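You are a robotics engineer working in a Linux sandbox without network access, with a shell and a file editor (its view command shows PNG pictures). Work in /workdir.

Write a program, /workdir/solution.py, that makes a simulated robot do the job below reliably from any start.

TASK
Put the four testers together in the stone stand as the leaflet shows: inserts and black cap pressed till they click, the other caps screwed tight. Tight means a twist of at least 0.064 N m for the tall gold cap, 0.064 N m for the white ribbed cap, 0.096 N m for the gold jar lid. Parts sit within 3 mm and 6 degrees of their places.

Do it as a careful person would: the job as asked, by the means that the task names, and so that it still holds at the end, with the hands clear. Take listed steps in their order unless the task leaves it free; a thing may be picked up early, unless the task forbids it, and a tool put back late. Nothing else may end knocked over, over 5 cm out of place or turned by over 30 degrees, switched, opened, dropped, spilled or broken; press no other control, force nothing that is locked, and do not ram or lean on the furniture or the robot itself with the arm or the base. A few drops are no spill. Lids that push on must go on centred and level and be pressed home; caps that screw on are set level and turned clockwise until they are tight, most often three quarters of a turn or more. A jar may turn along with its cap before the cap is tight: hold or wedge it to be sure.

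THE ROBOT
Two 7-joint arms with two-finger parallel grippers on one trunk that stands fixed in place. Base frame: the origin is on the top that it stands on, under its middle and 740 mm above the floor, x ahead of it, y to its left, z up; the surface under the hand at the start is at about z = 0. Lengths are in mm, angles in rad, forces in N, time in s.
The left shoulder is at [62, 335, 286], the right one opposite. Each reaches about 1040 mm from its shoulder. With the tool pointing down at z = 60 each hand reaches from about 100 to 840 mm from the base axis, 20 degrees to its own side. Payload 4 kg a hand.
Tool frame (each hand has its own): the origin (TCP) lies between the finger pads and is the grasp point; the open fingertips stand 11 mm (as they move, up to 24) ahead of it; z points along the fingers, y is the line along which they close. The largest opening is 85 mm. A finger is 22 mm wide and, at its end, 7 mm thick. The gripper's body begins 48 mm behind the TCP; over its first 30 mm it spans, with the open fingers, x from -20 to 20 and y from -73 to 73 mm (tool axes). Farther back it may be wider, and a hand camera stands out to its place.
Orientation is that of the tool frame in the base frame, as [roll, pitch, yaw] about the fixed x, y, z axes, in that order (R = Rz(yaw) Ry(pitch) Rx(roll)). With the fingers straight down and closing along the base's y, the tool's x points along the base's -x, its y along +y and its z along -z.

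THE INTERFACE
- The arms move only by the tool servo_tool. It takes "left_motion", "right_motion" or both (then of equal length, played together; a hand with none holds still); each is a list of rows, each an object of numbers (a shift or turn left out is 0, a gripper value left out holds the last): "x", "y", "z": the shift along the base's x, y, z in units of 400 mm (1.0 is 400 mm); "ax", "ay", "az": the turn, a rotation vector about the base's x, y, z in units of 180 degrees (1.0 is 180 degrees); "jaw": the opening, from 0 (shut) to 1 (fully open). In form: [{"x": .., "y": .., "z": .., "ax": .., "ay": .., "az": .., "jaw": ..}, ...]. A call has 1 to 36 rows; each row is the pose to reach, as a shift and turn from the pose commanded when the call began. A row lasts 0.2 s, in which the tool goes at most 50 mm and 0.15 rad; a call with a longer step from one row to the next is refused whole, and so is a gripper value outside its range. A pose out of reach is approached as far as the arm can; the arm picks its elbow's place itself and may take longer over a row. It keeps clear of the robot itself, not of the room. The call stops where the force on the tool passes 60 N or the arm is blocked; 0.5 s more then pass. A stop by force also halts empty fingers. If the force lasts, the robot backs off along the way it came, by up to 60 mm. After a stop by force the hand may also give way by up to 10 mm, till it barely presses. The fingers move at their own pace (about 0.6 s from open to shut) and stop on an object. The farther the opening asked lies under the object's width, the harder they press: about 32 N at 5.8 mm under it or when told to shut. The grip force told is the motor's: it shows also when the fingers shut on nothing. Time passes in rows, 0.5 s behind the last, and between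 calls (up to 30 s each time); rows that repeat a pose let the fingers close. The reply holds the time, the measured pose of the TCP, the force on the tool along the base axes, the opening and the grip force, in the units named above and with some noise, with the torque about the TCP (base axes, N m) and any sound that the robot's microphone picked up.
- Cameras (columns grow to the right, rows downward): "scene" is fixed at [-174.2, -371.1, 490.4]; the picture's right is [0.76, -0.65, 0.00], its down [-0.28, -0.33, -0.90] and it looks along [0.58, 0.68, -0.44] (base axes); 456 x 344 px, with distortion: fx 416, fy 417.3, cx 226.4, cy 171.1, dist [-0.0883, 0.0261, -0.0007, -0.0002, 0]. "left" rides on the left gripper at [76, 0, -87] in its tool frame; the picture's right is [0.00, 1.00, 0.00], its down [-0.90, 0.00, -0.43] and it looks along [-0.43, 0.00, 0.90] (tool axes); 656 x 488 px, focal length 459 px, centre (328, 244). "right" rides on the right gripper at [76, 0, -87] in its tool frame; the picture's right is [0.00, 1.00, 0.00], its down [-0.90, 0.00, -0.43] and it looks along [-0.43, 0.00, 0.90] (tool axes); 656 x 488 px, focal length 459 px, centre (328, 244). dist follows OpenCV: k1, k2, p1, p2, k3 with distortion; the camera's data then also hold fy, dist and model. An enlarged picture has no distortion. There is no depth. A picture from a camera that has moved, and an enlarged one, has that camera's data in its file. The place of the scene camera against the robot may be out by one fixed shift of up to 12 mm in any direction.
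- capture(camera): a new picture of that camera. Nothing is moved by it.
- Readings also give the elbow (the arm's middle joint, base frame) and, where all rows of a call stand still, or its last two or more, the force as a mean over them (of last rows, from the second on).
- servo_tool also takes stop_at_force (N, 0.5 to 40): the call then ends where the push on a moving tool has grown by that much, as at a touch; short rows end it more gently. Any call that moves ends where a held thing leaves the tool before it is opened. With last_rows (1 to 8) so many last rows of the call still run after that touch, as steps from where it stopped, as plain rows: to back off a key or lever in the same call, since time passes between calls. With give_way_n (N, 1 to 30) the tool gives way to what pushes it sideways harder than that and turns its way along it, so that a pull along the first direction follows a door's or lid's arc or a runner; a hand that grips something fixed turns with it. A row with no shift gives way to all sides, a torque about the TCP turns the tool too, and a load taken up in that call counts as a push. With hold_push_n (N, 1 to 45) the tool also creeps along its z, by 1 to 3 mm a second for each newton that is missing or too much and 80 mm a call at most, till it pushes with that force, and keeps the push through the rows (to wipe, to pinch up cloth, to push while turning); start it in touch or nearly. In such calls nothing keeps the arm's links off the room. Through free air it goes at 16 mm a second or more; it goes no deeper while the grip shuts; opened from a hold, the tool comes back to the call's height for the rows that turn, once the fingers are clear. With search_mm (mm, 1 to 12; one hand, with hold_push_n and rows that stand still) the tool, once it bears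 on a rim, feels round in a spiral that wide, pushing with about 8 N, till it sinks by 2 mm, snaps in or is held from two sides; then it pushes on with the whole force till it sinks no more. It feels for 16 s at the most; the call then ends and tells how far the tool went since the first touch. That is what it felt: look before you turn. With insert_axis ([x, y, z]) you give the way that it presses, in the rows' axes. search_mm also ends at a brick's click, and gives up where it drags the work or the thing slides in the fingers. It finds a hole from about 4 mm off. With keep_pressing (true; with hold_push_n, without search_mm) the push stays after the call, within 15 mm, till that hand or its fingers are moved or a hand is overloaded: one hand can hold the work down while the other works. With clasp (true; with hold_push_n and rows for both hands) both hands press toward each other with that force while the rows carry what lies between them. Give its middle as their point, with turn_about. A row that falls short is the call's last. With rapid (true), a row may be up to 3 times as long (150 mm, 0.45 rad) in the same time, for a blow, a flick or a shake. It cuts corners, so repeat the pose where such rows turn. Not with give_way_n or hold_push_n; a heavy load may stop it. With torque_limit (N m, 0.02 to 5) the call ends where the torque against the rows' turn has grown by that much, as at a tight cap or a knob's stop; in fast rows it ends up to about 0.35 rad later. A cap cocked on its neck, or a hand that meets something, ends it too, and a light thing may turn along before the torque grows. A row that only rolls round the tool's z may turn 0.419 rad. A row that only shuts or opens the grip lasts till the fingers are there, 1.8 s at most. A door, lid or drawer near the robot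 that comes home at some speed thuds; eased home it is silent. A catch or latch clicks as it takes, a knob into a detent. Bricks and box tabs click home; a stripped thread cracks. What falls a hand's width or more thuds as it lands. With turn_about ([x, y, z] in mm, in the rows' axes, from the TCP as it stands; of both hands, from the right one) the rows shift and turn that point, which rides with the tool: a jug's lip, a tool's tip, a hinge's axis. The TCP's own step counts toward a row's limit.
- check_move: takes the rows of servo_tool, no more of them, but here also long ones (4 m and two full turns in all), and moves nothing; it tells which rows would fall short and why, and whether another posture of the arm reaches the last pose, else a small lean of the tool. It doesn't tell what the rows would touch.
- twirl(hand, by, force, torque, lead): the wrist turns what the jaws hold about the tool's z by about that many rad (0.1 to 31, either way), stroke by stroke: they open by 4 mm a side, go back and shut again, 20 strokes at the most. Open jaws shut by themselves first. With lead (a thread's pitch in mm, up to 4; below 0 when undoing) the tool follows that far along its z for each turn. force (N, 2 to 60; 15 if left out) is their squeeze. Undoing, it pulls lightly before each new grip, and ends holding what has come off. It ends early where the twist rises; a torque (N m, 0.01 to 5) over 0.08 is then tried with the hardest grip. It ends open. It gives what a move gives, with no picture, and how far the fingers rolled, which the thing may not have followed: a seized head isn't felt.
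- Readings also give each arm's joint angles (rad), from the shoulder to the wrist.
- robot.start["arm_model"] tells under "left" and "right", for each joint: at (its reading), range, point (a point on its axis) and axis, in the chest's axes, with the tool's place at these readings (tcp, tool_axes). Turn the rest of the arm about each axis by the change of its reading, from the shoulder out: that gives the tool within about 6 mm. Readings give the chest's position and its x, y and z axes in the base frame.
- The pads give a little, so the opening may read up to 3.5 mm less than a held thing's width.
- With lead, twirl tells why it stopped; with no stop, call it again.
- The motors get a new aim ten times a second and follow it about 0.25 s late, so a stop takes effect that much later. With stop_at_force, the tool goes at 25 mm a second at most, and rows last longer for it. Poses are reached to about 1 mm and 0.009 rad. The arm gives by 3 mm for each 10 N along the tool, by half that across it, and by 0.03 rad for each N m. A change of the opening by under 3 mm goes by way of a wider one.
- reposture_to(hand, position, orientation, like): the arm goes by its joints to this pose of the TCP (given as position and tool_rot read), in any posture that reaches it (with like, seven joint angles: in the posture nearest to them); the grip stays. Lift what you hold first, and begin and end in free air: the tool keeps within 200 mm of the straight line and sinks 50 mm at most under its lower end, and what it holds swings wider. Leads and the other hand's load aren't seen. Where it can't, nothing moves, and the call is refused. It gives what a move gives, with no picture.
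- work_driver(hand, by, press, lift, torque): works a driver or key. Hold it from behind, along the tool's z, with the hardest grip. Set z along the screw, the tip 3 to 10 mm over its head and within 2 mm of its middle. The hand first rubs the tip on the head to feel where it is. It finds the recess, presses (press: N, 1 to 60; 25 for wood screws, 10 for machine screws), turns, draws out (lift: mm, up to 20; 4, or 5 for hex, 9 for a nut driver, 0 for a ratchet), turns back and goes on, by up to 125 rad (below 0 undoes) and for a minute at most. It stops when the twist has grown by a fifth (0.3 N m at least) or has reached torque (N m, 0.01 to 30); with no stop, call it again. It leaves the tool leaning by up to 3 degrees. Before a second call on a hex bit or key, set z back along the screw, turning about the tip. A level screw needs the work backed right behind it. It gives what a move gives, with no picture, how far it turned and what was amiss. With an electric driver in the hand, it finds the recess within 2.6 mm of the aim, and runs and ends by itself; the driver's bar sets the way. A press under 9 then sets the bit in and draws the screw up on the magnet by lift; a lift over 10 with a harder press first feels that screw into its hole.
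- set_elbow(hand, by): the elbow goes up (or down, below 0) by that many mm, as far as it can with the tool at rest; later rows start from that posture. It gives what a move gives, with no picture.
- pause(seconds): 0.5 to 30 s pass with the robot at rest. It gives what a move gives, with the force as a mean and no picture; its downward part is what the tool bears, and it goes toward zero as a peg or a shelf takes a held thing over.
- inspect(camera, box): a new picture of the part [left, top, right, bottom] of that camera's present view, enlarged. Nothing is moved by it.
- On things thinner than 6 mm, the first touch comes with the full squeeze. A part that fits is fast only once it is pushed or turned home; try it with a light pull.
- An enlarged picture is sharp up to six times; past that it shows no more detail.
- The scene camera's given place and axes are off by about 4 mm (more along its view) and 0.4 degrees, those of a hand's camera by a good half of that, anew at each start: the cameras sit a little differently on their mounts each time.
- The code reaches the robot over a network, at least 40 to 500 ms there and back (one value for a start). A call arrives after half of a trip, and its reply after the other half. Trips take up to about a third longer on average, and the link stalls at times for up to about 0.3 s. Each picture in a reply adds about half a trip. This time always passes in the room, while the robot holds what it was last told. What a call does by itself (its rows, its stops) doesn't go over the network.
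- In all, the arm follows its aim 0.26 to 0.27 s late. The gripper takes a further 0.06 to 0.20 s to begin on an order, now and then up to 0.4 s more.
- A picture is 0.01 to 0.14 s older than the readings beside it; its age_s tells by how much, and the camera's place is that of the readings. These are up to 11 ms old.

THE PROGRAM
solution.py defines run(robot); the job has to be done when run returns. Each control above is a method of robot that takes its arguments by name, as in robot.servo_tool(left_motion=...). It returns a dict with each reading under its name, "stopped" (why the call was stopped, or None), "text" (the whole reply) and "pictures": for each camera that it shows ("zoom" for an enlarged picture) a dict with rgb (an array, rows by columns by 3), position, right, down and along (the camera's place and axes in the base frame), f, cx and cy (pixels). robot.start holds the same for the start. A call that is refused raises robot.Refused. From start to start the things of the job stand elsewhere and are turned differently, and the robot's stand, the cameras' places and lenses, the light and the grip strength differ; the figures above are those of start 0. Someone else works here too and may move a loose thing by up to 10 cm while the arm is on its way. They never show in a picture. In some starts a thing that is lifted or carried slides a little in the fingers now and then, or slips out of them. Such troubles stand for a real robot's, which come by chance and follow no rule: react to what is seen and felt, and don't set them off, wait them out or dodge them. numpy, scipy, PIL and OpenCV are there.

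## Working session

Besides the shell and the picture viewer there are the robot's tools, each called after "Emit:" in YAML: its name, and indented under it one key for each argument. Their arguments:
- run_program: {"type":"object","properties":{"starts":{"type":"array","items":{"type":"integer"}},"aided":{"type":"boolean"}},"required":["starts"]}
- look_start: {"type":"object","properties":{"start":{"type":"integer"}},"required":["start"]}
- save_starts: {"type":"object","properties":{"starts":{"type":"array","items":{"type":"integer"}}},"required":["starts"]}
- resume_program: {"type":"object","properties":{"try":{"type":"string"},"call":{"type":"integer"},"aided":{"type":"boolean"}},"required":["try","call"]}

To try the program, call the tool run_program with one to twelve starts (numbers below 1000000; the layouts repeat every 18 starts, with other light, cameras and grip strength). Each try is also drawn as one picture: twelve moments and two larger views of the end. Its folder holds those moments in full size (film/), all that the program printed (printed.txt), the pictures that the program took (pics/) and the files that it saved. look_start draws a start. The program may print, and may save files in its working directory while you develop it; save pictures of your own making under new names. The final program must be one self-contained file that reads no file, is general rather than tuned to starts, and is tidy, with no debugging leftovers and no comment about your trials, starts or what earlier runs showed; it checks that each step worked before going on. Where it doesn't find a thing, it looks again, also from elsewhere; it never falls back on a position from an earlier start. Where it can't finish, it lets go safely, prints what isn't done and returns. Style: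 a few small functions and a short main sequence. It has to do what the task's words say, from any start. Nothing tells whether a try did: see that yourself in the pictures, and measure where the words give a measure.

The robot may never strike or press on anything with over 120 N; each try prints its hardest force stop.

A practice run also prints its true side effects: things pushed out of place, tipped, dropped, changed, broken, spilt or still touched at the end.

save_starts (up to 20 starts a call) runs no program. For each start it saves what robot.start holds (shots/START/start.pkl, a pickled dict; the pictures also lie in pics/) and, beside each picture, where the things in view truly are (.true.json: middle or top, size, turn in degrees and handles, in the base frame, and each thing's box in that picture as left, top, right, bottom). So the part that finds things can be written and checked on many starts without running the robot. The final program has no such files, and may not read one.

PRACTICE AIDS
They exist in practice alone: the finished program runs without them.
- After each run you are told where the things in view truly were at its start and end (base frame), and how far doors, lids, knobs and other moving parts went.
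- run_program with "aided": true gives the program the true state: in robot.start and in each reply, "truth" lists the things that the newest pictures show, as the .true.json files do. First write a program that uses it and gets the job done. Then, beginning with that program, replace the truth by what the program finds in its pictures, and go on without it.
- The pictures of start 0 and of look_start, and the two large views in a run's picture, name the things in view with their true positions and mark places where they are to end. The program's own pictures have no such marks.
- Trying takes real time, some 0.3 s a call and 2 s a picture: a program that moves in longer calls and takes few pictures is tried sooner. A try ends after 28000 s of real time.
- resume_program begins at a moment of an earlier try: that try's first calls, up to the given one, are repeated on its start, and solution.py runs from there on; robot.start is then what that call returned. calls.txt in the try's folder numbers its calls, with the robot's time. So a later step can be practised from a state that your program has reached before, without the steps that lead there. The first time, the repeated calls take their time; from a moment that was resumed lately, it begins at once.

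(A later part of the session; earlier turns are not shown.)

View /workdir/tmp/a.png

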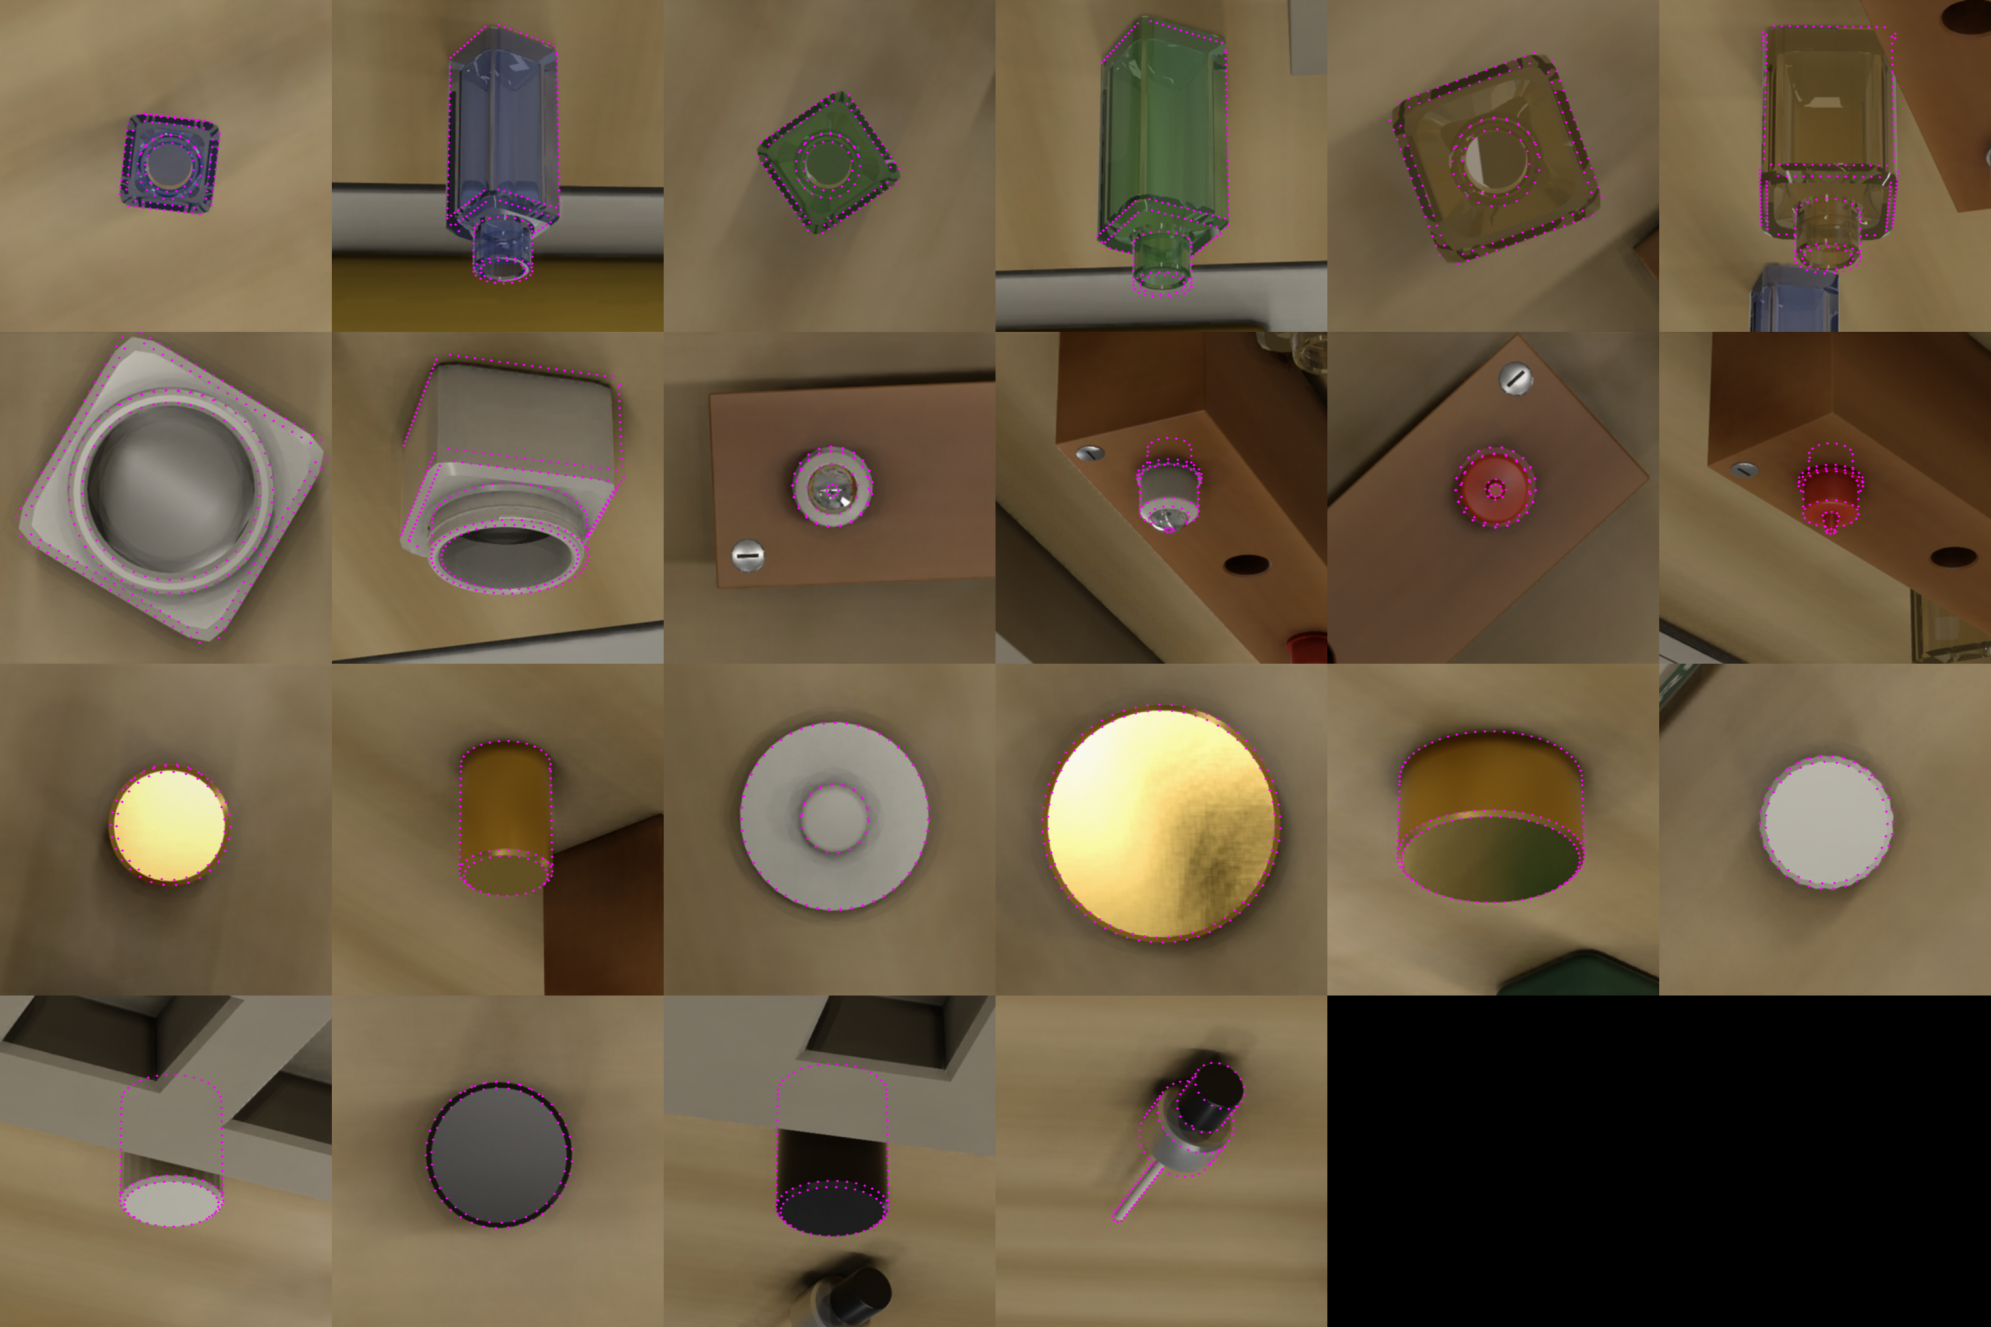

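```bash
cd /workdir; ls; ls src dev runs tmp; cat src/a_parts.py
```

```text
dev
pics
runs
shots
solution.py
src
start0
tmp
dev:
base.py
cal0.py
cal1.py
kin0.py
mont.py
prof.py
rect.py
rect2.py
t_fit.py
vis0.py

runs:
002_start1
003_start0
004_start0
006_start1
007_start1
007_start19
007_start37

src:
a_parts.py
b_vision.py

tmp:
a.png
b.png
cal.pkl
leaf.png
scenes0.png
scenes1.png
tab.py
"""Put the four testers together in the stone stand: bottles, then inserts, then caps.

Things are found by laying their outlines over the hand cameras' pictures.
Poses are 4 x 4 matrices in the base frame; lengths are in mm, angles in rad.
"""
from dataclasses import dataclass
from functools import lru_cache
from itertools import product

import cv2
import numpy as np
from numpy import pi
from scipy.optimize import least_squares
from scipy.spatial.transform import Rotation


class Trouble(Exception):
    """A step didn't work out."""


# ---------------------------------------------------------------- poses

def pose(at=(0, 0, 0), yaw=0.0, pitch=0.0):
    cy, sy, cp, sp = np.cos(yaw), np.sin(yaw), np.cos(pitch), np.sin(pitch)
    return np.array([[cy * cp, -sy, cy * sp, at[0]], [sy * cp, cy, sy * sp, at[1]],
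                     [-sp, 0, cp, at[2]], [0, 0, 0, 1]])


def nudge(step):
    """The pose for a small shift and turn; the turn is given as mm at 50 mm from its axis."""
    result = pose(step[:3])
    result[:3, :3] = cv2.Rodrigues(np.asarray(step[3:], float) / 50)[0]
    return result


def apply(poses, points):
    return np.asarray(points, float) @ np.swapaxes(poses[..., :3, :3], -1, -2) + (
        poses[:3, 3] if poses.ndim == 2 else poses[:, None, :3, 3])


def raised(start, by):
    return pose((0, 0, by)) @ start


def turned(start, angle, about):
    """The pose turned round the vertical through a point."""
    return pose(about, angle) @ pose(-np.asarray(about)) @ start


def grid(xs, ys):
    return np.stack(np.meshgrid(xs, ys, [0.0]), -1)[:, :, 0]


inverse, norm = np.linalg.inv, np.linalg.norm


# ---------------------------------------------------------------- the kit

@dataclass(frozen=True)
class Shape:
    """A thing as rings round its z axis, from the foot up, and what the hand may do with it."""
    name: str
    rings: tuple            # (height, radius) when round, (height, half x, half y) when square
    marks: tuple = ()       # further edges that show from above: (y, ring)
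    width: float = 0.0      # between the fingers
    hold: float = 0.0       # the height down to which the fingertips may come

    @property
    def height(self):
        return self.rings[-1][0]

    @property
    def square(self):
        return len(self.rings[0]) == 3


def bottle(name, half, height, hold, neck=7.2, bore=5.5, shoulder=15):
    top = height - shoulder
    return Shape(name, ((0, half, half), (top, half, half), (top + 2, half - 1.5, half - 1.5),
                        (top + 4, neck), (height, neck)), ((0, (height, bore)),), 2 * half, hold)


def cap(name, radius, height, hold):
    return Shape(name, ((0, radius), (height - 1, radius), (height, radius - 1)), (), 2 * radius, hold)


def pocket(half):
    return (38, half + 0.5, half + 0.5), (40, half + 1.9, half + 1.9)


JAR = bottle("cream jar", 21, 37, 16, neck=17.2, bore=15, shoulder=13)
OIL = bottle("oil bottle", 15, 51, 21)
SPRAY = bottle("spray bottle", 13, 67, 30)
ROLL_ON = bottle("roll-on bottle", 11, 63, 28)
INNER_LID = Shape("inner lid", ((0, 14.5), (4, 14.5), (4, 17), (5, 17), (5, 6), (13.5, 6)), (), 12, 6)
DRIPPER = Shape("red dripper", ((0, 5), (7, 5), (7, 7.3), (8, 7.3), (8, 6.2), (15.5, 6.2), (16, 1.8), (20, 1.1)),
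                (), 12.4, 9)
BALL = Shape("roller ball", ((0, 5), (7, 5), (7, 7.3), (8, 7.3), (8, 6.6), (16.5, 6.6), (17.5, 4.5), (21, 1)),
             (), 13.2, 9)
PUMP = Shape("spray pump", ((0, 1.5), (36, 1.5), (38, 4), (43.5, 4), (43.5, 10), (56, 10), (56, 3), (59.5, 3),
                            (59.5, 6.3), (71, 6.3)), (), 20, 46)
JAR_LID = cap("gold jar lid", 20.8, 21, 5)
WHITE_CAP = cap("white ribbed cap", 11.5, 27, 8)
BLACK_CAP = cap("black cap", 12.5, 31, 10)
GOLD_CAP = cap("tall gold cap", 10.3, 29, 8)

POCKETS = {JAR: -80, OIL: -24, SPRAY: 32, ROLL_ON: 88}      # along the stand
STAND = Shape("stand", ((0, 39.8, 119.8), (40, 39.8, 119.8)),
              tuple((y, ring) for part, y in POCKETS.items() for ring in pocket(part.width / 2)))
RACK = Shape("rack", ((0, 17.8, 69.8), (50, 17.8, 69.8)), ((0, (50, 5.5)),))


def ring_points(ring, y=0.0):
    """Points along a ring, and its direction at each."""
    if len(ring) == 2:
        angle = np.linspace(0, 2 * pi, max(8, int(ring[1] * 3)), endpoint=False)
        flat = ring[1] * np.exp(1j * angle)
        along = 1j * np.exp(1j * angle)
    else:
        sides = [(np.linspace(2.5 - a, a - 2.5, min(int(a), 30)) + 1j * b) * 1j ** k
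                 for k, (a, b) in enumerate([ring[1:], ring[:0:-1]] * 2)]
        flat = np.concatenate(sides)
        along = np.concatenate([np.full(len(side), 1j ** k) for k, side in enumerate(sides)])
    zero = np.zeros(len(flat))
    return np.c_[flat.real, flat.imag + y, zero + ring[0]], np.c_[along.real, along.imag, zero]


def flank_points(low, high, eye):
    """The two lines in which the wall between two rings ends, as seen from the eye."""
    sight = complex(*eye[:2])
    if len(high) == 2:
        spread = np.arccos(min(1.0, high[1] / max(abs(sight), 1e-6)))
        ends = [[ring[1] * np.exp(1j * (np.angle(sight) + side * spread)) for ring in (low, high)]
                for side in (-1, 1)]
    else:
        corners = np.array([complex(a * (high[1] - 0.9), b * (high[2] - 0.9)) for a, b in product((-1, 1), repeat=2)])
        bearing = np.angle((sight - corners) * sight.conjugate())
        ends = [[corners[i]] * 2 for i in (bearing.argmin(), bearing.argmax())]
    count = int((high[0] - low[0]) / 2)
    for a, b in ends:
        a, b = np.array([a.real, a.imag, low[0]]), np.array([b.real, b.imag, high[0]])
        yield np.linspace(a, b, count + 2)[1:-1], np.tile((b - a) / norm(b - a), (count, 1))


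def inside(shape, points):
    heights = np.array([ring[0] for ring in shape.rings])
    x, y, z = np.moveaxis(points, -1, 0)
    size_x, size_y, boxy = (np.interp(z, heights, column) for column in
                            zip(*[(ring[1], ring[-1], len(ring) == 3) for ring in shape.rings]))
    in_box = (abs(x) < size_x - 0.2) & (abs(y) < size_y - 0.2) & (abs(x) + abs(y) < size_x + size_y - 2.5)
    return (z > heights[0] + 0.1) & (z < heights[-1] - 0.1) & np.where(boxy > 0.5, in_box, np.hypot(x, y) < size_x - 0.2)


@lru_cache(None)
def ring_edges(shape):
    return [ring_points(ring) for ring in shape.rings] + [ring_points(ring, y) for y, ring in shape.marks]


def outline(shape, where, eye):
    """The edges of a thing that the eye sees: points and directions, in the thing's own frame."""
    eye = apply(inverse(where), eye)
    edges = list(ring_edges(shape))
    for low, high in zip(shape.rings, shape.rings[1:]):
        if high[0] - low[0] >= 4:
            edges += flank_points(low, high, eye)
    points, along = (np.vstack(column) for column in zip(*edges))
    sight = (eye - points) / norm(eye - points, axis=1, keepdims=True)
    hidden = inside(shape, points[:, None] + np.geomspace(0.5, 70, 24)[:, None] * sight[:, None]).any(1)
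    shown = ~hidden & (abs((sight * along).sum(1)) < 0.93)
    return points[shown], along[shown]
```

```bash
cd /workdir; cat src/b_vision.py; cat dev/base.py
```

```text
# ---------------------------------------------------------------- pictures

LENS = pose((75.7, 0, -86.9), 0, -0.4445) @ pose(yaw=pi / 2)    # a hand's camera in its tool frame
FOCAL, CENTRE = 458.9, np.array([328, 244])


def sample(image, pixels):
    flat = pixels.reshape(-1, pixels.shape[-2], 2).astype(np.float32)
    return cv2.remap(image, flat, None, cv2.INTER_LINEAR).reshape(pixels.shape[:-1] + image.shape[2:])


class View:
    """A picture, the place of its camera, and how strongly and which way edges run at each pixel."""

    def __init__(self, picture, tool, lens):
        self.tool, self.camera = tool, tool @ lens
        self.focal, self.centre = picture["f"], np.array([picture["cx"], picture["cy"]]) - 0.5
        self.colour = cv2.GaussianBlur(np.log(picture["rgb"].astype(np.float32) + 15), (0, 0), 0.8)
        gx, gy = (cv2.Scharr(self.colour, -1, *order) / 32 for order in ((1, 0), (0, 1)))
        energy = (gx * gx + gy * gy).sum(2)
        self.slope = np.dstack([(gx * gx - gy * gy).sum(2), (2 * gx * gy).sum(2)])
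        self.edges = self.slope / (energy + 8 * np.median(energy) + 1e-4)[..., None]
        self.free = np.ones(energy.shape, np.float32)

    @property
    def eye(self):
        return self.camera[:3, 3]

    def project(self, points):
        local = (points - self.eye) @ self.camera[:3, :3]
        return local[..., :2] / np.maximum(local[..., 2:], 1) * self.focal + self.centre

    def scale(self, point):
        """Pixels to the mm."""
        return self.focal / max(1, (point - self.eye) @ self.camera[:3, 2])

    def trace(self, where, points, along):
        """An outline's pixels, its normals there, and the edge pattern that those ask for."""
        pixels = self.project(apply(where, points))
        run = self.project(apply(where, points + 0.1 * along)) - pixels
        nx, ny = run[:, 1] / norm(run, axis=1), -run[:, 0] / norm(run, axis=1)
        return pixels, np.c_[nx, ny], np.c_[nx * nx - ny * ny, 2 * nx * ny]

    def nearest_edges(self, pixels, normals, pattern, reach):
        """How far along each normal the most likely edge lies, and how clear it is."""
        steps = np.linspace(-reach, reach, 2 * int(2 * reach) + 3)
        line = pixels[:, None] + steps[:, None] * normals[:, None]
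        slope, clear = ((sample(field, line) * pattern[:, None]).sum(2).clip(0) for field in (self.slope, self.edges))
        left, here, right = np.sqrt([slope[:, :-2], slope[:, 1:-1], slope[:, 2:]])
        merit = (here > left) * (here >= right) * clear[:, 1:-1] * np.exp(-1.5 * (steps[1:-1] / reach) ** 2)
        offset = steps[1:-1] + (steps[1] - steps[0]) * (right - left) / (4 * here - 2 * left - 2 * right + 1e-9)
        best = np.arange(len(pixels)), merit.argmax(1)
        return offset[best].clip(-reach, reach), merit[best]


def middle(shape, where):
    return apply(where, (0, 0, shape.height / 2))


def match(view, shape, where):
    """The share of a thing's outline that a picture bears out."""
    pixels, _, pattern = view.trace(where, *outline(shape, where, view.eye))
    return (sample(view.edges, pixels) * pattern).sum() / max(sample(view.free, pixels).sum(), 0.6 * len(pixels))


def sweep(views, shape, guess, span, step, turns=(0,)):
    """The best of the poses on a level grid round a guess."""
    ticks = np.arange(-span, span + step / 2, step)
    shifts, centre = grid(ticks, ticks).reshape(-1, 3), middle(shape, guess)
    fields = [cv2.GaussianBlur(view.edges, (0, 0), 0.4 * step * view.scale(centre)) for view in views]
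    found = []
    for turn in turns:
        where, score = turned(guess, turn, centre), 0
        for view, field in zip(views, fields):
            points, along = outline(shape, where, view.eye)
            pattern = view.trace(where, points, along)[2]
            score += (sample(field, view.project(apply(where, points) + shifts[:, None])) * pattern).sum(2).mean(1)
        found.append((score.max(), pose(shifts[score.argmax()]) @ where))
    return max(found, key=lambda item: item[0])[1]


LEVEL = (5, 5, 0.01, 0.01, 0.01, 5)


def refine(views, shape, where, doubt=LEVEL, axes=np.eye(4), reaches=(1, 0.7, 0.5, 0.4, 0.3)):
    """Draw an outline onto the pictures' edges; doubt tells how free each shift and turn is."""
    pivot = pose(middle(shape, where)) @ (axes * (np.arange(4) < 3) + np.diag([0, 0, 0, 1]))
    held, total, stiffness = inverse(pivot) @ where, np.zeros(6), (0.3 / np.array(doubt)) ** 2
    for reach in reaches:
        rows = []
        for view in views:
            scale = view.scale(pivot[:3, 3])
            points, along = outline(shape, where, view.eye)
            pixels, normals, pattern = view.trace(where, points, along)
            offset, merit = view.nearest_edges(pixels, normals, pattern, max(1.5, reach * scale))
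            moved = [view.project(apply(pivot @ nudge(total + step) @ held, points)) for step in 0.01 * np.eye(6)]
            rows.append(np.c_[100 * ((moved - pixels) * normals).sum(2).T / scale, offset / scale, merit])
        rows, step = np.vstack(rows), np.zeros(6)
        slopes, offset, merit = rows[:, :6], rows[:, 6], rows[:, 7]
        for _ in range(6):
            weighted = slopes.T * merit / (1 + ((offset - slopes @ step) / (0.3 * reach)) ** 2)
            step = np.linalg.solve(weighted @ slopes + np.diag(stiffness), weighted @ offset - stiffness * total)
        total += step
        where = pivot @ nudge(total) @ held
    return where


import numpy as np, cv2, pickle
from scipy.spatial.transform import Rotation as Rot

def down(yaw=0.0, tilt=0.0):
    """tool pointing down; yaw 0 = start pose; tilt>0 leans the fingers along the camera's view"""
    return Rot.from_euler('z', yaw) * Rot.from_euler('y', -tilt) * Rot.from_euler('xyz', [np.pi, 0, np.pi])

class Arm:
    def __init__(s, robot, side):
        s.robot, s.side, s.r = robot, side, robot.start
    @property
    def pos(s): return np.array(s.r[s.side+'_position'], float)
    @property
    def rot(s): return Rot.from_euler('xyz', s.r[s.side+'_tool_rot'])
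    def rows(s, pos, rot=None, jaw=None, step=45., turn=0.14):
        d = np.array(pos, float) - s.pos
        w = np.zeros(3) if rot is None else (rot * s.rot.inv()).as_rotvec()
        n = int(max(1, np.ceil(np.linalg.norm(d)/step), np.ceil(np.linalg.norm(w)/turn)))
        out=[]
        for i in range(1, n+1):
            k=i/n
            row = dict(zip('xyz', (d*k/400).tolist())); row.update(zip(('ax','ay','az'), (w*k/np.pi).tolist()))
            if jaw is not None: row['jaw']=jaw/85.
            out.append(row)
        return out
    def servo(s, rows, **kw):
        s.r = s.robot.servo_tool(**{s.side+'_motion': rows}, **kw)
        return s.r
    def go(s, pos, rot=None, jaw=None, step=45., turn=0.14, **kw):
        return s.servo(s.rows(pos, rot, jaw, step, turn), **kw)

def project(pic, P):
    d=np.asarray(P,float)-pic['position']
    z=d@pic['along']
    return np.stack([pic['cx']+pic['f']*(d@pic['right'])/z, pic['cy']+pic['f']*(d@pic['down'])/z],-1)
CAM=np.array([76.,0,-87]); ALONG=np.array([-0.43,0,0.903])
def view_pose(target, dist, yaw, tilt):
    R=down(yaw,tilt)
    cam=np.array(target,float)-R.apply(ALONG)*dist
    return cam-R.apply(CAM), R
def zoom(robot, arm, target, half):
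    pic=robot.capture(camera=arm.side)['pictures'][arm.side] if False else None
    R=arm.rot; pos=arm.pos+R.apply(CAM)
    pic=dict(position=pos,right=R.apply([0,1,0]),down=R.apply([-0.903,0,-0.43]),along=R.apply(ALONG),f=458.9,cx=328,cy=244)
    u,v=project(pic,target); h=half*458.9/((np.array(target)-pos)@pic['along'])
    h=max(h,41); w=h*656/488
    r=robot.inspect(camera=arm.side,box=[int(u-w),int(v-h),int(u+w),int(v+h)])
    return r['pictures']['zoom'], r.get('truth')

UPPER, FORE, HAND = 420.8, 314.3, 309.5
def ik(side, pos, R):
    s = 1 if side=='left' else -1
    R = R.as_matrix()
    w = np.asarray(pos,float) - R[:,2]*HAND - [60, 330*s, 286]
    az=np.arctan2(w[1],w[0]); r=np.hypot(w[0],w[1]); D=np.linalg.norm(w)
    c=(D*D-UPPER**2-FORE**2)/(2*UPPER*FORE)
    q4=np.arccos(np.clip(c,-1,1))
    q2=np.arctan2(r,w[2])-np.arctan2(FORE*np.sin(q4),UPPER+FORE*np.cos(q4))
    W=Rot.from_euler('ZY',[az,q2+q4]).as_matrix().T@R@np.diag([-1,-1,1])
    a,b,g=Rot.from_matrix(W).as_euler('ZYZ')
    q=np.array([-s*az,q2,0,q4,s*a,b,s*g])
    ok = 0.2<q4<2.48 and 0.1<b<1.98 and abs(g)<3.0 and abs(a)<3.0 and abs(az)<3.0
    return q, ok
def jump(arm,pos,R):
    q,ok=ik(arm.side,pos,R)
    arm.r=arm.robot.reposture_to(hand=arm.side,position=[float(v) for v in pos],orientation=R.as_euler('xyz').tolist(),like=q.tolist())
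    print('jump',ok,np.round(pos,1),arm.pos,q.round(2),arm.r[arm.side+'_joint angles'],arm.r['t'],arm.r['stopped'], np.round((arm.rot*R.inv()).as_rotvec(),4))
    return arm.r
```

```bash
cd /workdir; cat dev/t_fit.py; cat dev/mont.py; cat tmp/tab.py; cat solution.py | tail -80
```

```text
import pickle,time
exec(open('src/a_parts.py').read()+open('src/b_vision.py').read())
np.set_printoptions(precision=2,suppress=True,linewidth=160)
def tool(r,side='left'):
    T=pose(r[side+'_position']); T[:3,:3]=Rotation.from_euler('xyz',r[side+'_tool_rot']).as_matrix(); return T
def draw(view,shape,where,rgb=None):
    im=(np.exp(view.colour)-15).clip(0,255).astype(np.uint8)[...,::-1].copy() if rgb is None else rgb
    P,_=outline(shape,where,view.eye)
    for u in view.project(apply(where,P)): cv2.circle(im,tuple((u*16).round().astype(int)),20,(255,0,255),-1,cv2.LINE_AA,4)
    return im
if __name__=='__main__':
  print(LENS)
  for s in (37,19,1):
    d=pickle.load(open(f'runs/007_start{s}/close.pkl','rb'))
    # calibration from pocket centres
    lens=LENS; stand=pose((276,130,0))
    for rnd in range(2):
        obs=[]
        for k,(p,r) in d.items():
            if k[0] not in('pocket','stand'): continue
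            v=View(p,tool(r),lens)
            for i,(b,y) in enumerate(POCKETS.items()):
                if k[0]=='pocket' and k[1]!=i or k[0]=='stand' and i not in(0,3): continue
                sh=Shape('p',pocket(b.width/2)[:1],((0,pocket(b.width/2)[1]),))
                w=refine([v],sh,sweep([v],sh,stand@pose((0,y,0)),8 if rnd==0 else 2,.5),(5,5,5,.01,.01,5))
                obs.append((v,y,v.project(apply(w,(0,0,39))),match(v,sh,w)))
        def res(x):
            out=[]
            for v,y,uv,m in obs:
                v.camera=v.tool@LENS@nudge(x[:6]); P=apply(pose((x[6],x[7],0),x[8]/100),(0,y,39))
                out+=list((v.project(P)-uv)/v.scale(P))
            return np.r_[out,x[:3]*.2/3,x[3:6]*.2/.3]
        o=least_squares(res,np.r_[np.zeros(6),276,130,0],loss='soft_l1',f_scale=.2); x=o.x
        lens=LENS@nudge(x[:6]); stand=pose((x[6],x[7],0),x[8]/100)
        print(s,x,np.std(o.fun[:-6]).round(3))
    print(o.fun,np.array([m for *_,m in obs]))
    things={ROLL_ON:('rollon',491,353,0,58),SPRAY:('spray',348,296,0,-121),OIL:('oil',450,245,0,-17),JAR:('jar',208,310,0,-29),BALL:('ball',401,213,43,0),DRIPPER:('drip',401,117,43,0),GOLD_CAP:('gold',399,55,0,0),INNER_LID:('inner',440,-66,0,0),JAR_LID:('lid',318,-75,0,0),WHITE_CAP:('white',199,57,0,0),BLACK_CAP:('black',189,151,0,0),PUMP:('pump',80,131,10,-18)}
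    ims=[]
    for sh,(n,x,y,z,yaw) in things.items():
        for sl in (0.05,1.05):
            if (n,sl) not in d: continue
            p,r=d[n,sl]; v=View(p,tool(r),lens); t=time.time()
            g=pose((x,y,z),np.radians(yaw))
            if sh is PUMP: g=pose((x,y,z),np.radians(yaw),pi/2)@pose((0,0,-35.5))
            w=refine([v],sh,sweep([v],sh,g,5,.5,np.radians([-6,-3,0,3,6]) if sh.square or sh is PUMP else (0,)))
            print(n,sl,middle(sh,w)[:2]-[x,y],round(np.degrees(np.arctan2(-w[0,1],w[1,1]))-yaw,1),round(match(v,sh,w),2),round(time.time()-t,2))
            ims.append(draw(v,sh,w)[:,84:572])
    ims+=[ims[0]*0]*(24-len(ims))
    if s==37: cv2.imwrite('tmp/a.png',cv2.resize(np.vstack([np.hstack(ims[i*6:i*6+6]) for i in range(4)]),None,fx=.68,fy=.68,interpolation=cv2.INTER_AREA))
import sys,glob
from PIL import Image, ImageDraw
def mont(files,out,cols=3,size=(656,488),rot=False):
    rows=(len(files)+cols-1)//cols
    W=Image.new('RGB',(size[0]*cols,size[1]*rows))
    for i,f in enumerate(files):
        im=Image.open(f).convert('RGB').resize(size)
        if rot: im=im.rotate(180)
        ImageDraw.Draw(im).text((4,4),f.split('/')[-1],fill=(255,255,0))
        W.paste(im,(size[0]*(i%cols),size[1]*(i//cols)))
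    W.save(out)
if __name__=='__main__':
    cols=int(sys.argv[2]); w=int(sys.argv[3])
    mont(sys.argv[4:],sys.argv[1],cols,(w,int(w*488/656)))
import json,pickle
T={}
for s in range(18):
    th={}
    for c in ('scene','left','right'):
        for t in json.load(open(f'shots/{s}/pics/000_{c}.true.json'))['things']:
            th[t['name']]=t
    T[s]=th
names=sorted({n for s in T for n in T[s]})
for n in names:
    print(n)
    for s in T:
        if n in T[s]:
            t=T[s][n]; print('   ',s,t.get('centre'),t.get('size'),t.get('yaw'),t.get('tilt'),{k:v for k,v in t.items() if k not in('name','centre','size','yaw','tilt','box','foot_top_z','corners')})
for s in range(18):
    d=pickle.load(open(f'shots/{s}/start.pkl','rb'))
    print(s,d['left_position'],d['right_position'],d['left_joint angles'],d['chest position'],d['pictures']['scene']['position'],d['pictures']['left']['f'],d['pictures']['left']['rgb'].shape,d['pictures']['scene']['rgb'].shape)
            row = dict(zip('xyz', (d*k/400).tolist())); row.update(zip(('ax','ay','az'), (w*k/np.pi).tolist()))
            if jaw is not None: row['jaw']=jaw/85.
            out.append(row)
        return out
    def servo(s, rows, **kw):
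        s.r = s.robot.servo_tool(**{s.side+'_motion': rows}, **kw)
        return s.r
    def go(s, pos, rot=None, jaw=None, step=45., turn=0.14, **kw):
        return s.servo(s.rows(pos, rot, jaw, step, turn), **kw)

def project(pic, P):
    d=np.asarray(P,float)-pic['position']
    z=d@pic['along']
    return np.stack([pic['cx']+pic['f']*(d@pic['right'])/z, pic['cy']+pic['f']*(d@pic['down'])/z],-1)
CAM=np.array([76.,0,-87]); ALONG=np.array([-0.43,0,0.903])
def view_pose(target, dist, yaw, tilt):
    R=down(yaw,tilt)
    cam=np.array(target,float)-R.apply(ALONG)*dist
    return cam-R.apply(CAM), R
def zoom(robot, arm, target, half):
    pic=robot.capture(camera=arm.side)['pictures'][arm.side] if False else None
    R=arm.rot; pos=arm.pos+R.apply(CAM)
    pic=dict(position=pos,right=R.apply([0,1,0]),down=R.apply([-0.903,0,-0.43]),along=R.apply(ALONG),f=458.9,cx=328,cy=244)
    u,v=project(pic,target); h=half*458.9/((np.array(target)-pos)@pic['along'])
    h=max(h,41); w=h*656/488
    r=robot.inspect(camera=arm.side,box=[int(u-w),int(v-h),int(u+w),int(v+h)])
    return r['pictures']['zoom'], r.get('truth')

UPPER, FORE, HAND = 420.8, 314.3, 309.5
def ik(side, pos, R):
    s = 1 if side=='left' else -1
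    R = R.as_matrix()
    w = np.asarray(pos,float) - R[:,2]*HAND - [60, 330*s, 286]
    az=np.arctan2(w[1],w[0]); r=np.hypot(w[0],w[1]); D=np.linalg.norm(w)
    c=(D*D-UPPER**2-FORE**2)/(2*UPPER*FORE)
    q4=np.arccos(np.clip(c,-1,1))
    q2=np.arctan2(r,w[2])-np.arctan2(FORE*np.sin(q4),UPPER+FORE*np.cos(q4))
    W=Rot.from_euler('ZY',[az,q2+q4]).as_matrix().T@R@np.diag([-1,-1,1])
    a,b,g=Rot.from_matrix(W).as_euler('ZYZ')
    q=np.array([-s*az,q2,0,q4,s*a,b,s*g])
    ok = 0.2<q4<2.48 and 0.1<b<1.98 and abs(g)<3.0 and abs(a)<3.0 and abs(az)<3.0
    return q, ok
def jump(arm,pos,R):
    q,ok=ik(arm.side,pos,R)
    arm.r=arm.robot.reposture_to(hand=arm.side,position=[float(v) for v in pos],orientation=R.as_euler('xyz').tolist(),like=q.tolist())
    print('jump',ok,np.round(pos,1),arm.pos,q.round(2),arm.r[arm.side+'_joint angles'],arm.r['t'],arm.r['stopped'], np.round((arm.rot*R.inv()).as_rotvec(),4))
    return arm.r
import time
def look(robot,arm,target,dist,slope,pref,out,key,half=None):
    best=None
    q0=np.array(arm.r[arm.side+'_joint angles'])
    for yaw in np.arange(0,6.28,0.1):
        pos,R=view_pose(target,dist,yaw,slope-0.445)
        q,ok=ik(arm.side,pos,R)
        if not ok or pos[0]>520 or pos[0]<130 or np.hypot(pos[0]-60,pos[1]-330)<130: continue
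        cam=pos+R.apply(CAM)
        if cam[0]>560 or np.hypot(cam[0]-60,cam[1]-330)<130 or cam[0]<110: continue
        c=np.abs(q-q0).max() if pref is None else abs((yaw-pref+np.pi)%(2*np.pi)-np.pi)
        if best is None or c<best[0]: best=(c,pos,R)
    if best is None: print('no view',key); return
    try: jump(arm,best[1],best[2])
    except robot.Refused as e: print(key,e); return
    if half is None: pic=robot.capture(camera=arm.side)['pictures'][arm.side]
    else: pic=zoom(robot,arm,target,half)[0]
    out[key]=(pic,{k:v for k,v in arm.r.items() if k not in('pictures','truth')})
def run(robot):
    L=Arm(robot,'left'); R=Arm(robot,'right'); out={}
    R.go([375,-330,330])
    S=[276,130,40]
    for i,(dist,slope,pref) in enumerate([(300,0.3,-1.0),(260,0.1,-2),(330,0.5,3.1),(260,0.2,2.2),(300,0.4,1.2),(420,0.1,1.5)]):
        look(robot,L,S,dist,slope,pref,out,('stand',i))
    things=dict(rollon=[491,353,32],spray=[348,296,34],oil=[450,245,26],jar=[208,310,19],ball=[401,213,54],drip=[401,117,53],gold=[399,55,15],inner=[440,-66,7],lid=[318,-75,11],white=[199,57,14],black=[189,151,16],pump=[80,131,10])
    for n,p in things.items():
        for slope,dist in ((0.05,290),(1.05,420)):
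            look(robot,L,p,dist,slope,None,out,(n,slope),42 if n in('rollon','spray','pump') else 30)
    look(robot,L,[401,165,50],300,0.05,None,out,('rack',0),75)
    look(robot,L,[401,165,50],400,0.9,None,out,('rack',1),75)
    for k,y in enumerate((50,106,162,218)):
        look(robot,L,[276,y,40],280,0.35,None,out,('pocket',k),30)
    pickle.dump(out,open('close.pkl','wb'))
```

View /workdir/start0/pics/000_scene.png

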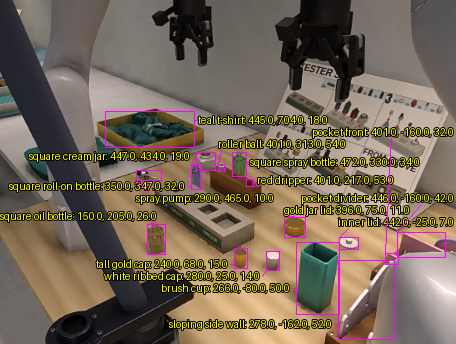

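```bash
cd /workdir; export OMP_NUM_THREADS=1; python3 dev/t_fit.py 2>&1 | tail -30; python3 tmp/tab.py | head -250 | awk 'NR<=260' | grep -v '^ ' ; python3 - <<'E'
import json
for c in ('scene',):
    for t in json.load(open(f'/workdir/shots/0/pics/000_{c}.true.json'))['things']: print(t)
E
```

```text
white 1.05 [0.74 0.38] -0.0 0.58 0.04
black 0.05 [0.43 0.22] 0.0 0.99 0.04
black 1.05 [ 0.12 -0.22] 0.0 0.63 0.04
pump 1.05 [ 1.17 -0.78] 0.2 0.57 0.13
1 [ -0.87  -2.68  -4.     0.06  -0.06   0.02 276.03 129.92   0.06] 0.174
1 [ -1.51  -3.2   -3.76  -0.03   0.05   0.04 276.05 129.92   0.1 ] 0.188
[ 0.01  0.01  0.06 -0.14  0.04  0.35  0.1   0.35 -0.26 -0.23 -0.43 -0.06  0.05 -0.04  0.05 -0.   -0.07 -0.08 -0.14 -0.14  0.25  0.18  0.08  0.02 -0.26 -0.22
  0.45  0.22  0.04  0.06 -0.1  -0.03 -0.1  -0.21 -0.25 -0.02  0.03  0.03] [0.9  0.94 0.93 0.92 0.94 0.96 0.89 0.96 0.91 0.97 0.86 0.92 0.93 0.96 0.95 0.96]
rollon 0.05 [-0.45  0.14] -0.2 0.71 0.12
rollon 1.05 [-0.82  0.72] -1.3 0.49 0.14
spray 0.05 [ 0.24 -0.08] -0.2 0.7 0.16
spray 1.05 [0.33 3.51] -2.4 0.45 0.15
oil 0.05 [-0.22  0.05] 0.2 0.67 0.15
oil 1.05 [-0.86 -1.69] -0.2 0.47 0.16
jar 0.05 [-0.51  0.53] -0.3 0.49 0.21
jar 1.05 [-2.02 -1.27] -0.3 0.5 0.2
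ball 0.05 [ 0.03 -0.01] 0.0 0.86 0.05
ball 1.05 [ 0.07 -0.54] 0.0 0.6 0.05
drip 0.05 [0.2  0.01] 0.0 0.9 0.05
drip 1.05 [ 0.53 -1.26] 0.0 0.66 0.05
gold 0.05 [-0.28 -0.14] -0.0 0.78 0.05
gold 1.05 [2.96 0.39] 0.0 0.18 0.05
inner 0.05 [-0.6  -0.38] -0.0 0.93 0.07
lid 0.05 [0.58 0.19] 0.1 0.97 0.06
lid 1.05 [0.71 0.06] 0.0 0.92 0.05
white 0.05 [0.16 0.18] 0.0 0.91 0.04
white 1.05 [ 0.32 -0.06] -0.0 0.56 0.05
black 0.05 [0.45 0.08] 0.0 0.95 0.04
black 1.05 [0.65 0.01] 0.0 0.69 0.04
pump 1.05 [-0.52 -0.46] 0.2 0.56 0.11
arched mirror
black spray cap
brush cup
folded teal t-shirt
gold jar lid
inner lid
left post wall
pocket divider
pocket front
red dripper
right post wall
roller ball
sloping side wall
spray pump
square cream jar
square oil bottle
square roll-on bottle
square spray bottle
stone tester stand
{'name': 'square roll-on bottle', 'centre': [350.0, 347.0, 32.0], 'size': [22.0, 22.0, 63.0], 'yaw': 149.0, 'tilt': 0, 'foot_top_z': [0.0, 63.0], 'box': [191, 164, 201, 189]}
{'name': 'square spray bottle', 'centre': [472.0, 330.0, 34.0], 'size': [26.0, 26.0, 67.0], 'yaw': -90.0, 'tilt': 0, 'foot_top_z': [0.0, 67.0], 'box': [232, 152, 246, 176]}
{'name': 'square oil bottle', 'centre': [150.0, 205.0, 26.0], 'size': [30.0, 30.0, 51.0], 'yaw': 65.0, 'tilt': 0, 'foot_top_z': [0.0, 51.0], 'box': [147, 224, 165, 254]}
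{'name': 'square cream jar', 'centre': [447.0, 434.0, 19.0], 'size': [42.0, 42.0, 37.0], 'yaw': 72.0, 'tilt': 0, 'foot_top_z': [0.0, 37.0], 'box': [196, 152, 215, 170]}
{'name': 'roller ball', 'centre': [401.0, 313.0, 54.0], 'size': [15.0, 15.0, 21.0], 'yaw': -90.0, 'tilt': 0, 'foot_top_z': [43.0, 64.0], 'box': [218, 164, 225, 171]}
{'name': 'tall gold cap', 'centre': [240.0, 68.0, 15.0], 'size': [21.0, 21.0, 29.0], 'yaw': 91.0, 'tilt': 0, 'foot_top_z': [0.0, 29.0], 'box': [234, 248, 247, 268]}
{'name': 'spray pump', 'centre': [290.0, 465.0, 10.0], 'size': [20.0, 20.0, 71.0], 'yaw': -160.0, 'tilt': 90, 'foot_top_z': [0.0, 20.0], 'box': [136, 170, 161, 180]}
{'name': 'red dripper', 'centre': [401.0, 217.0, 53.0], 'size': [15.0, 15.0, 20.0], 'yaw': -90.0, 'tilt': 0, 'foot_top_z': [43.0, 63.0], 'box': [246, 179, 253, 186]}
{'name': 'white ribbed cap', 'centre': [280.0, 25.0, 14.0], 'size': [23.0, 23.0, 27.0], 'yaw': 61.0, 'tilt': 0, 'foot_top_z': [0.0, 27.0], 'box': [266, 251, 279, 270]}
{'name': 'inner lid', 'centre': [442.0, -25.0, 7.0], 'size': [34.0, 34.0, 14.0], 'yaw': 132.0, 'tilt': 0, 'foot_top_z': [0.0, 14.0], 'box': [339, 237, 358, 249]}
{'name': 'gold jar lid', 'centre': [396.0, 75.0, 11.0], 'size': [42.0, 42.0, 21.0], 'yaw': 23.0, 'tilt': 0, 'foot_top_z': [0.0, 21.0], 'box': [284, 217, 305, 237]}
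{'name': 'brush cup', 'centre': [266.0, -80.0, 50.0], 'size': [48.0, 38.0, 100.0], 'yaw': -85.0, 'tilt': 0, 'foot_top_z': [0.0, 100.0], 'box': [296, 242, 339, 314]}
{'name': 'pocket divider', 'centre': [446.0, -160.0, 42.0], 'size': [72.0, 5.0, 72.0], 'yaw': 90.0, 'tilt': 0, 'foot_top_z': [6.0, 78.0], 'box': [397, 232, 445, 257]}
{'name': 'pocket front', 'centre': [401.0, -160.0, 32.0], 'size': [72.0, 5.0, 52.0], 'yaw': 90.0, 'tilt': 0, 'foot_top_z': [6.0, 58.0], 'box': [385, 253, 398, 264]}
{'name': 'sloping side wall', 'centre': [278.0, -162.0, 52.0], 'size': [5.0, 116.0, 92.0], 'yaw': -90.0, 'tilt': 0, 'foot_top_z': [6.0, 98.0], 'box': [338, 260, 394, 339]}
{'name': 'teal t-shirt', 'centre': [445.0, 704.0, 18.0], 'corners': [[329.0, 831.0, 7.0], [328.0, 580.0, 12.0], [533.0, 585.0, 11.0], [525.0, 834.0, 17.0]], 'top_z': 49.0, 'box': [105, 111, 194, 147]}Exception ignored on flushing sys.stdout:
BrokenPipeError: [Errno 32] Broken pipe
```

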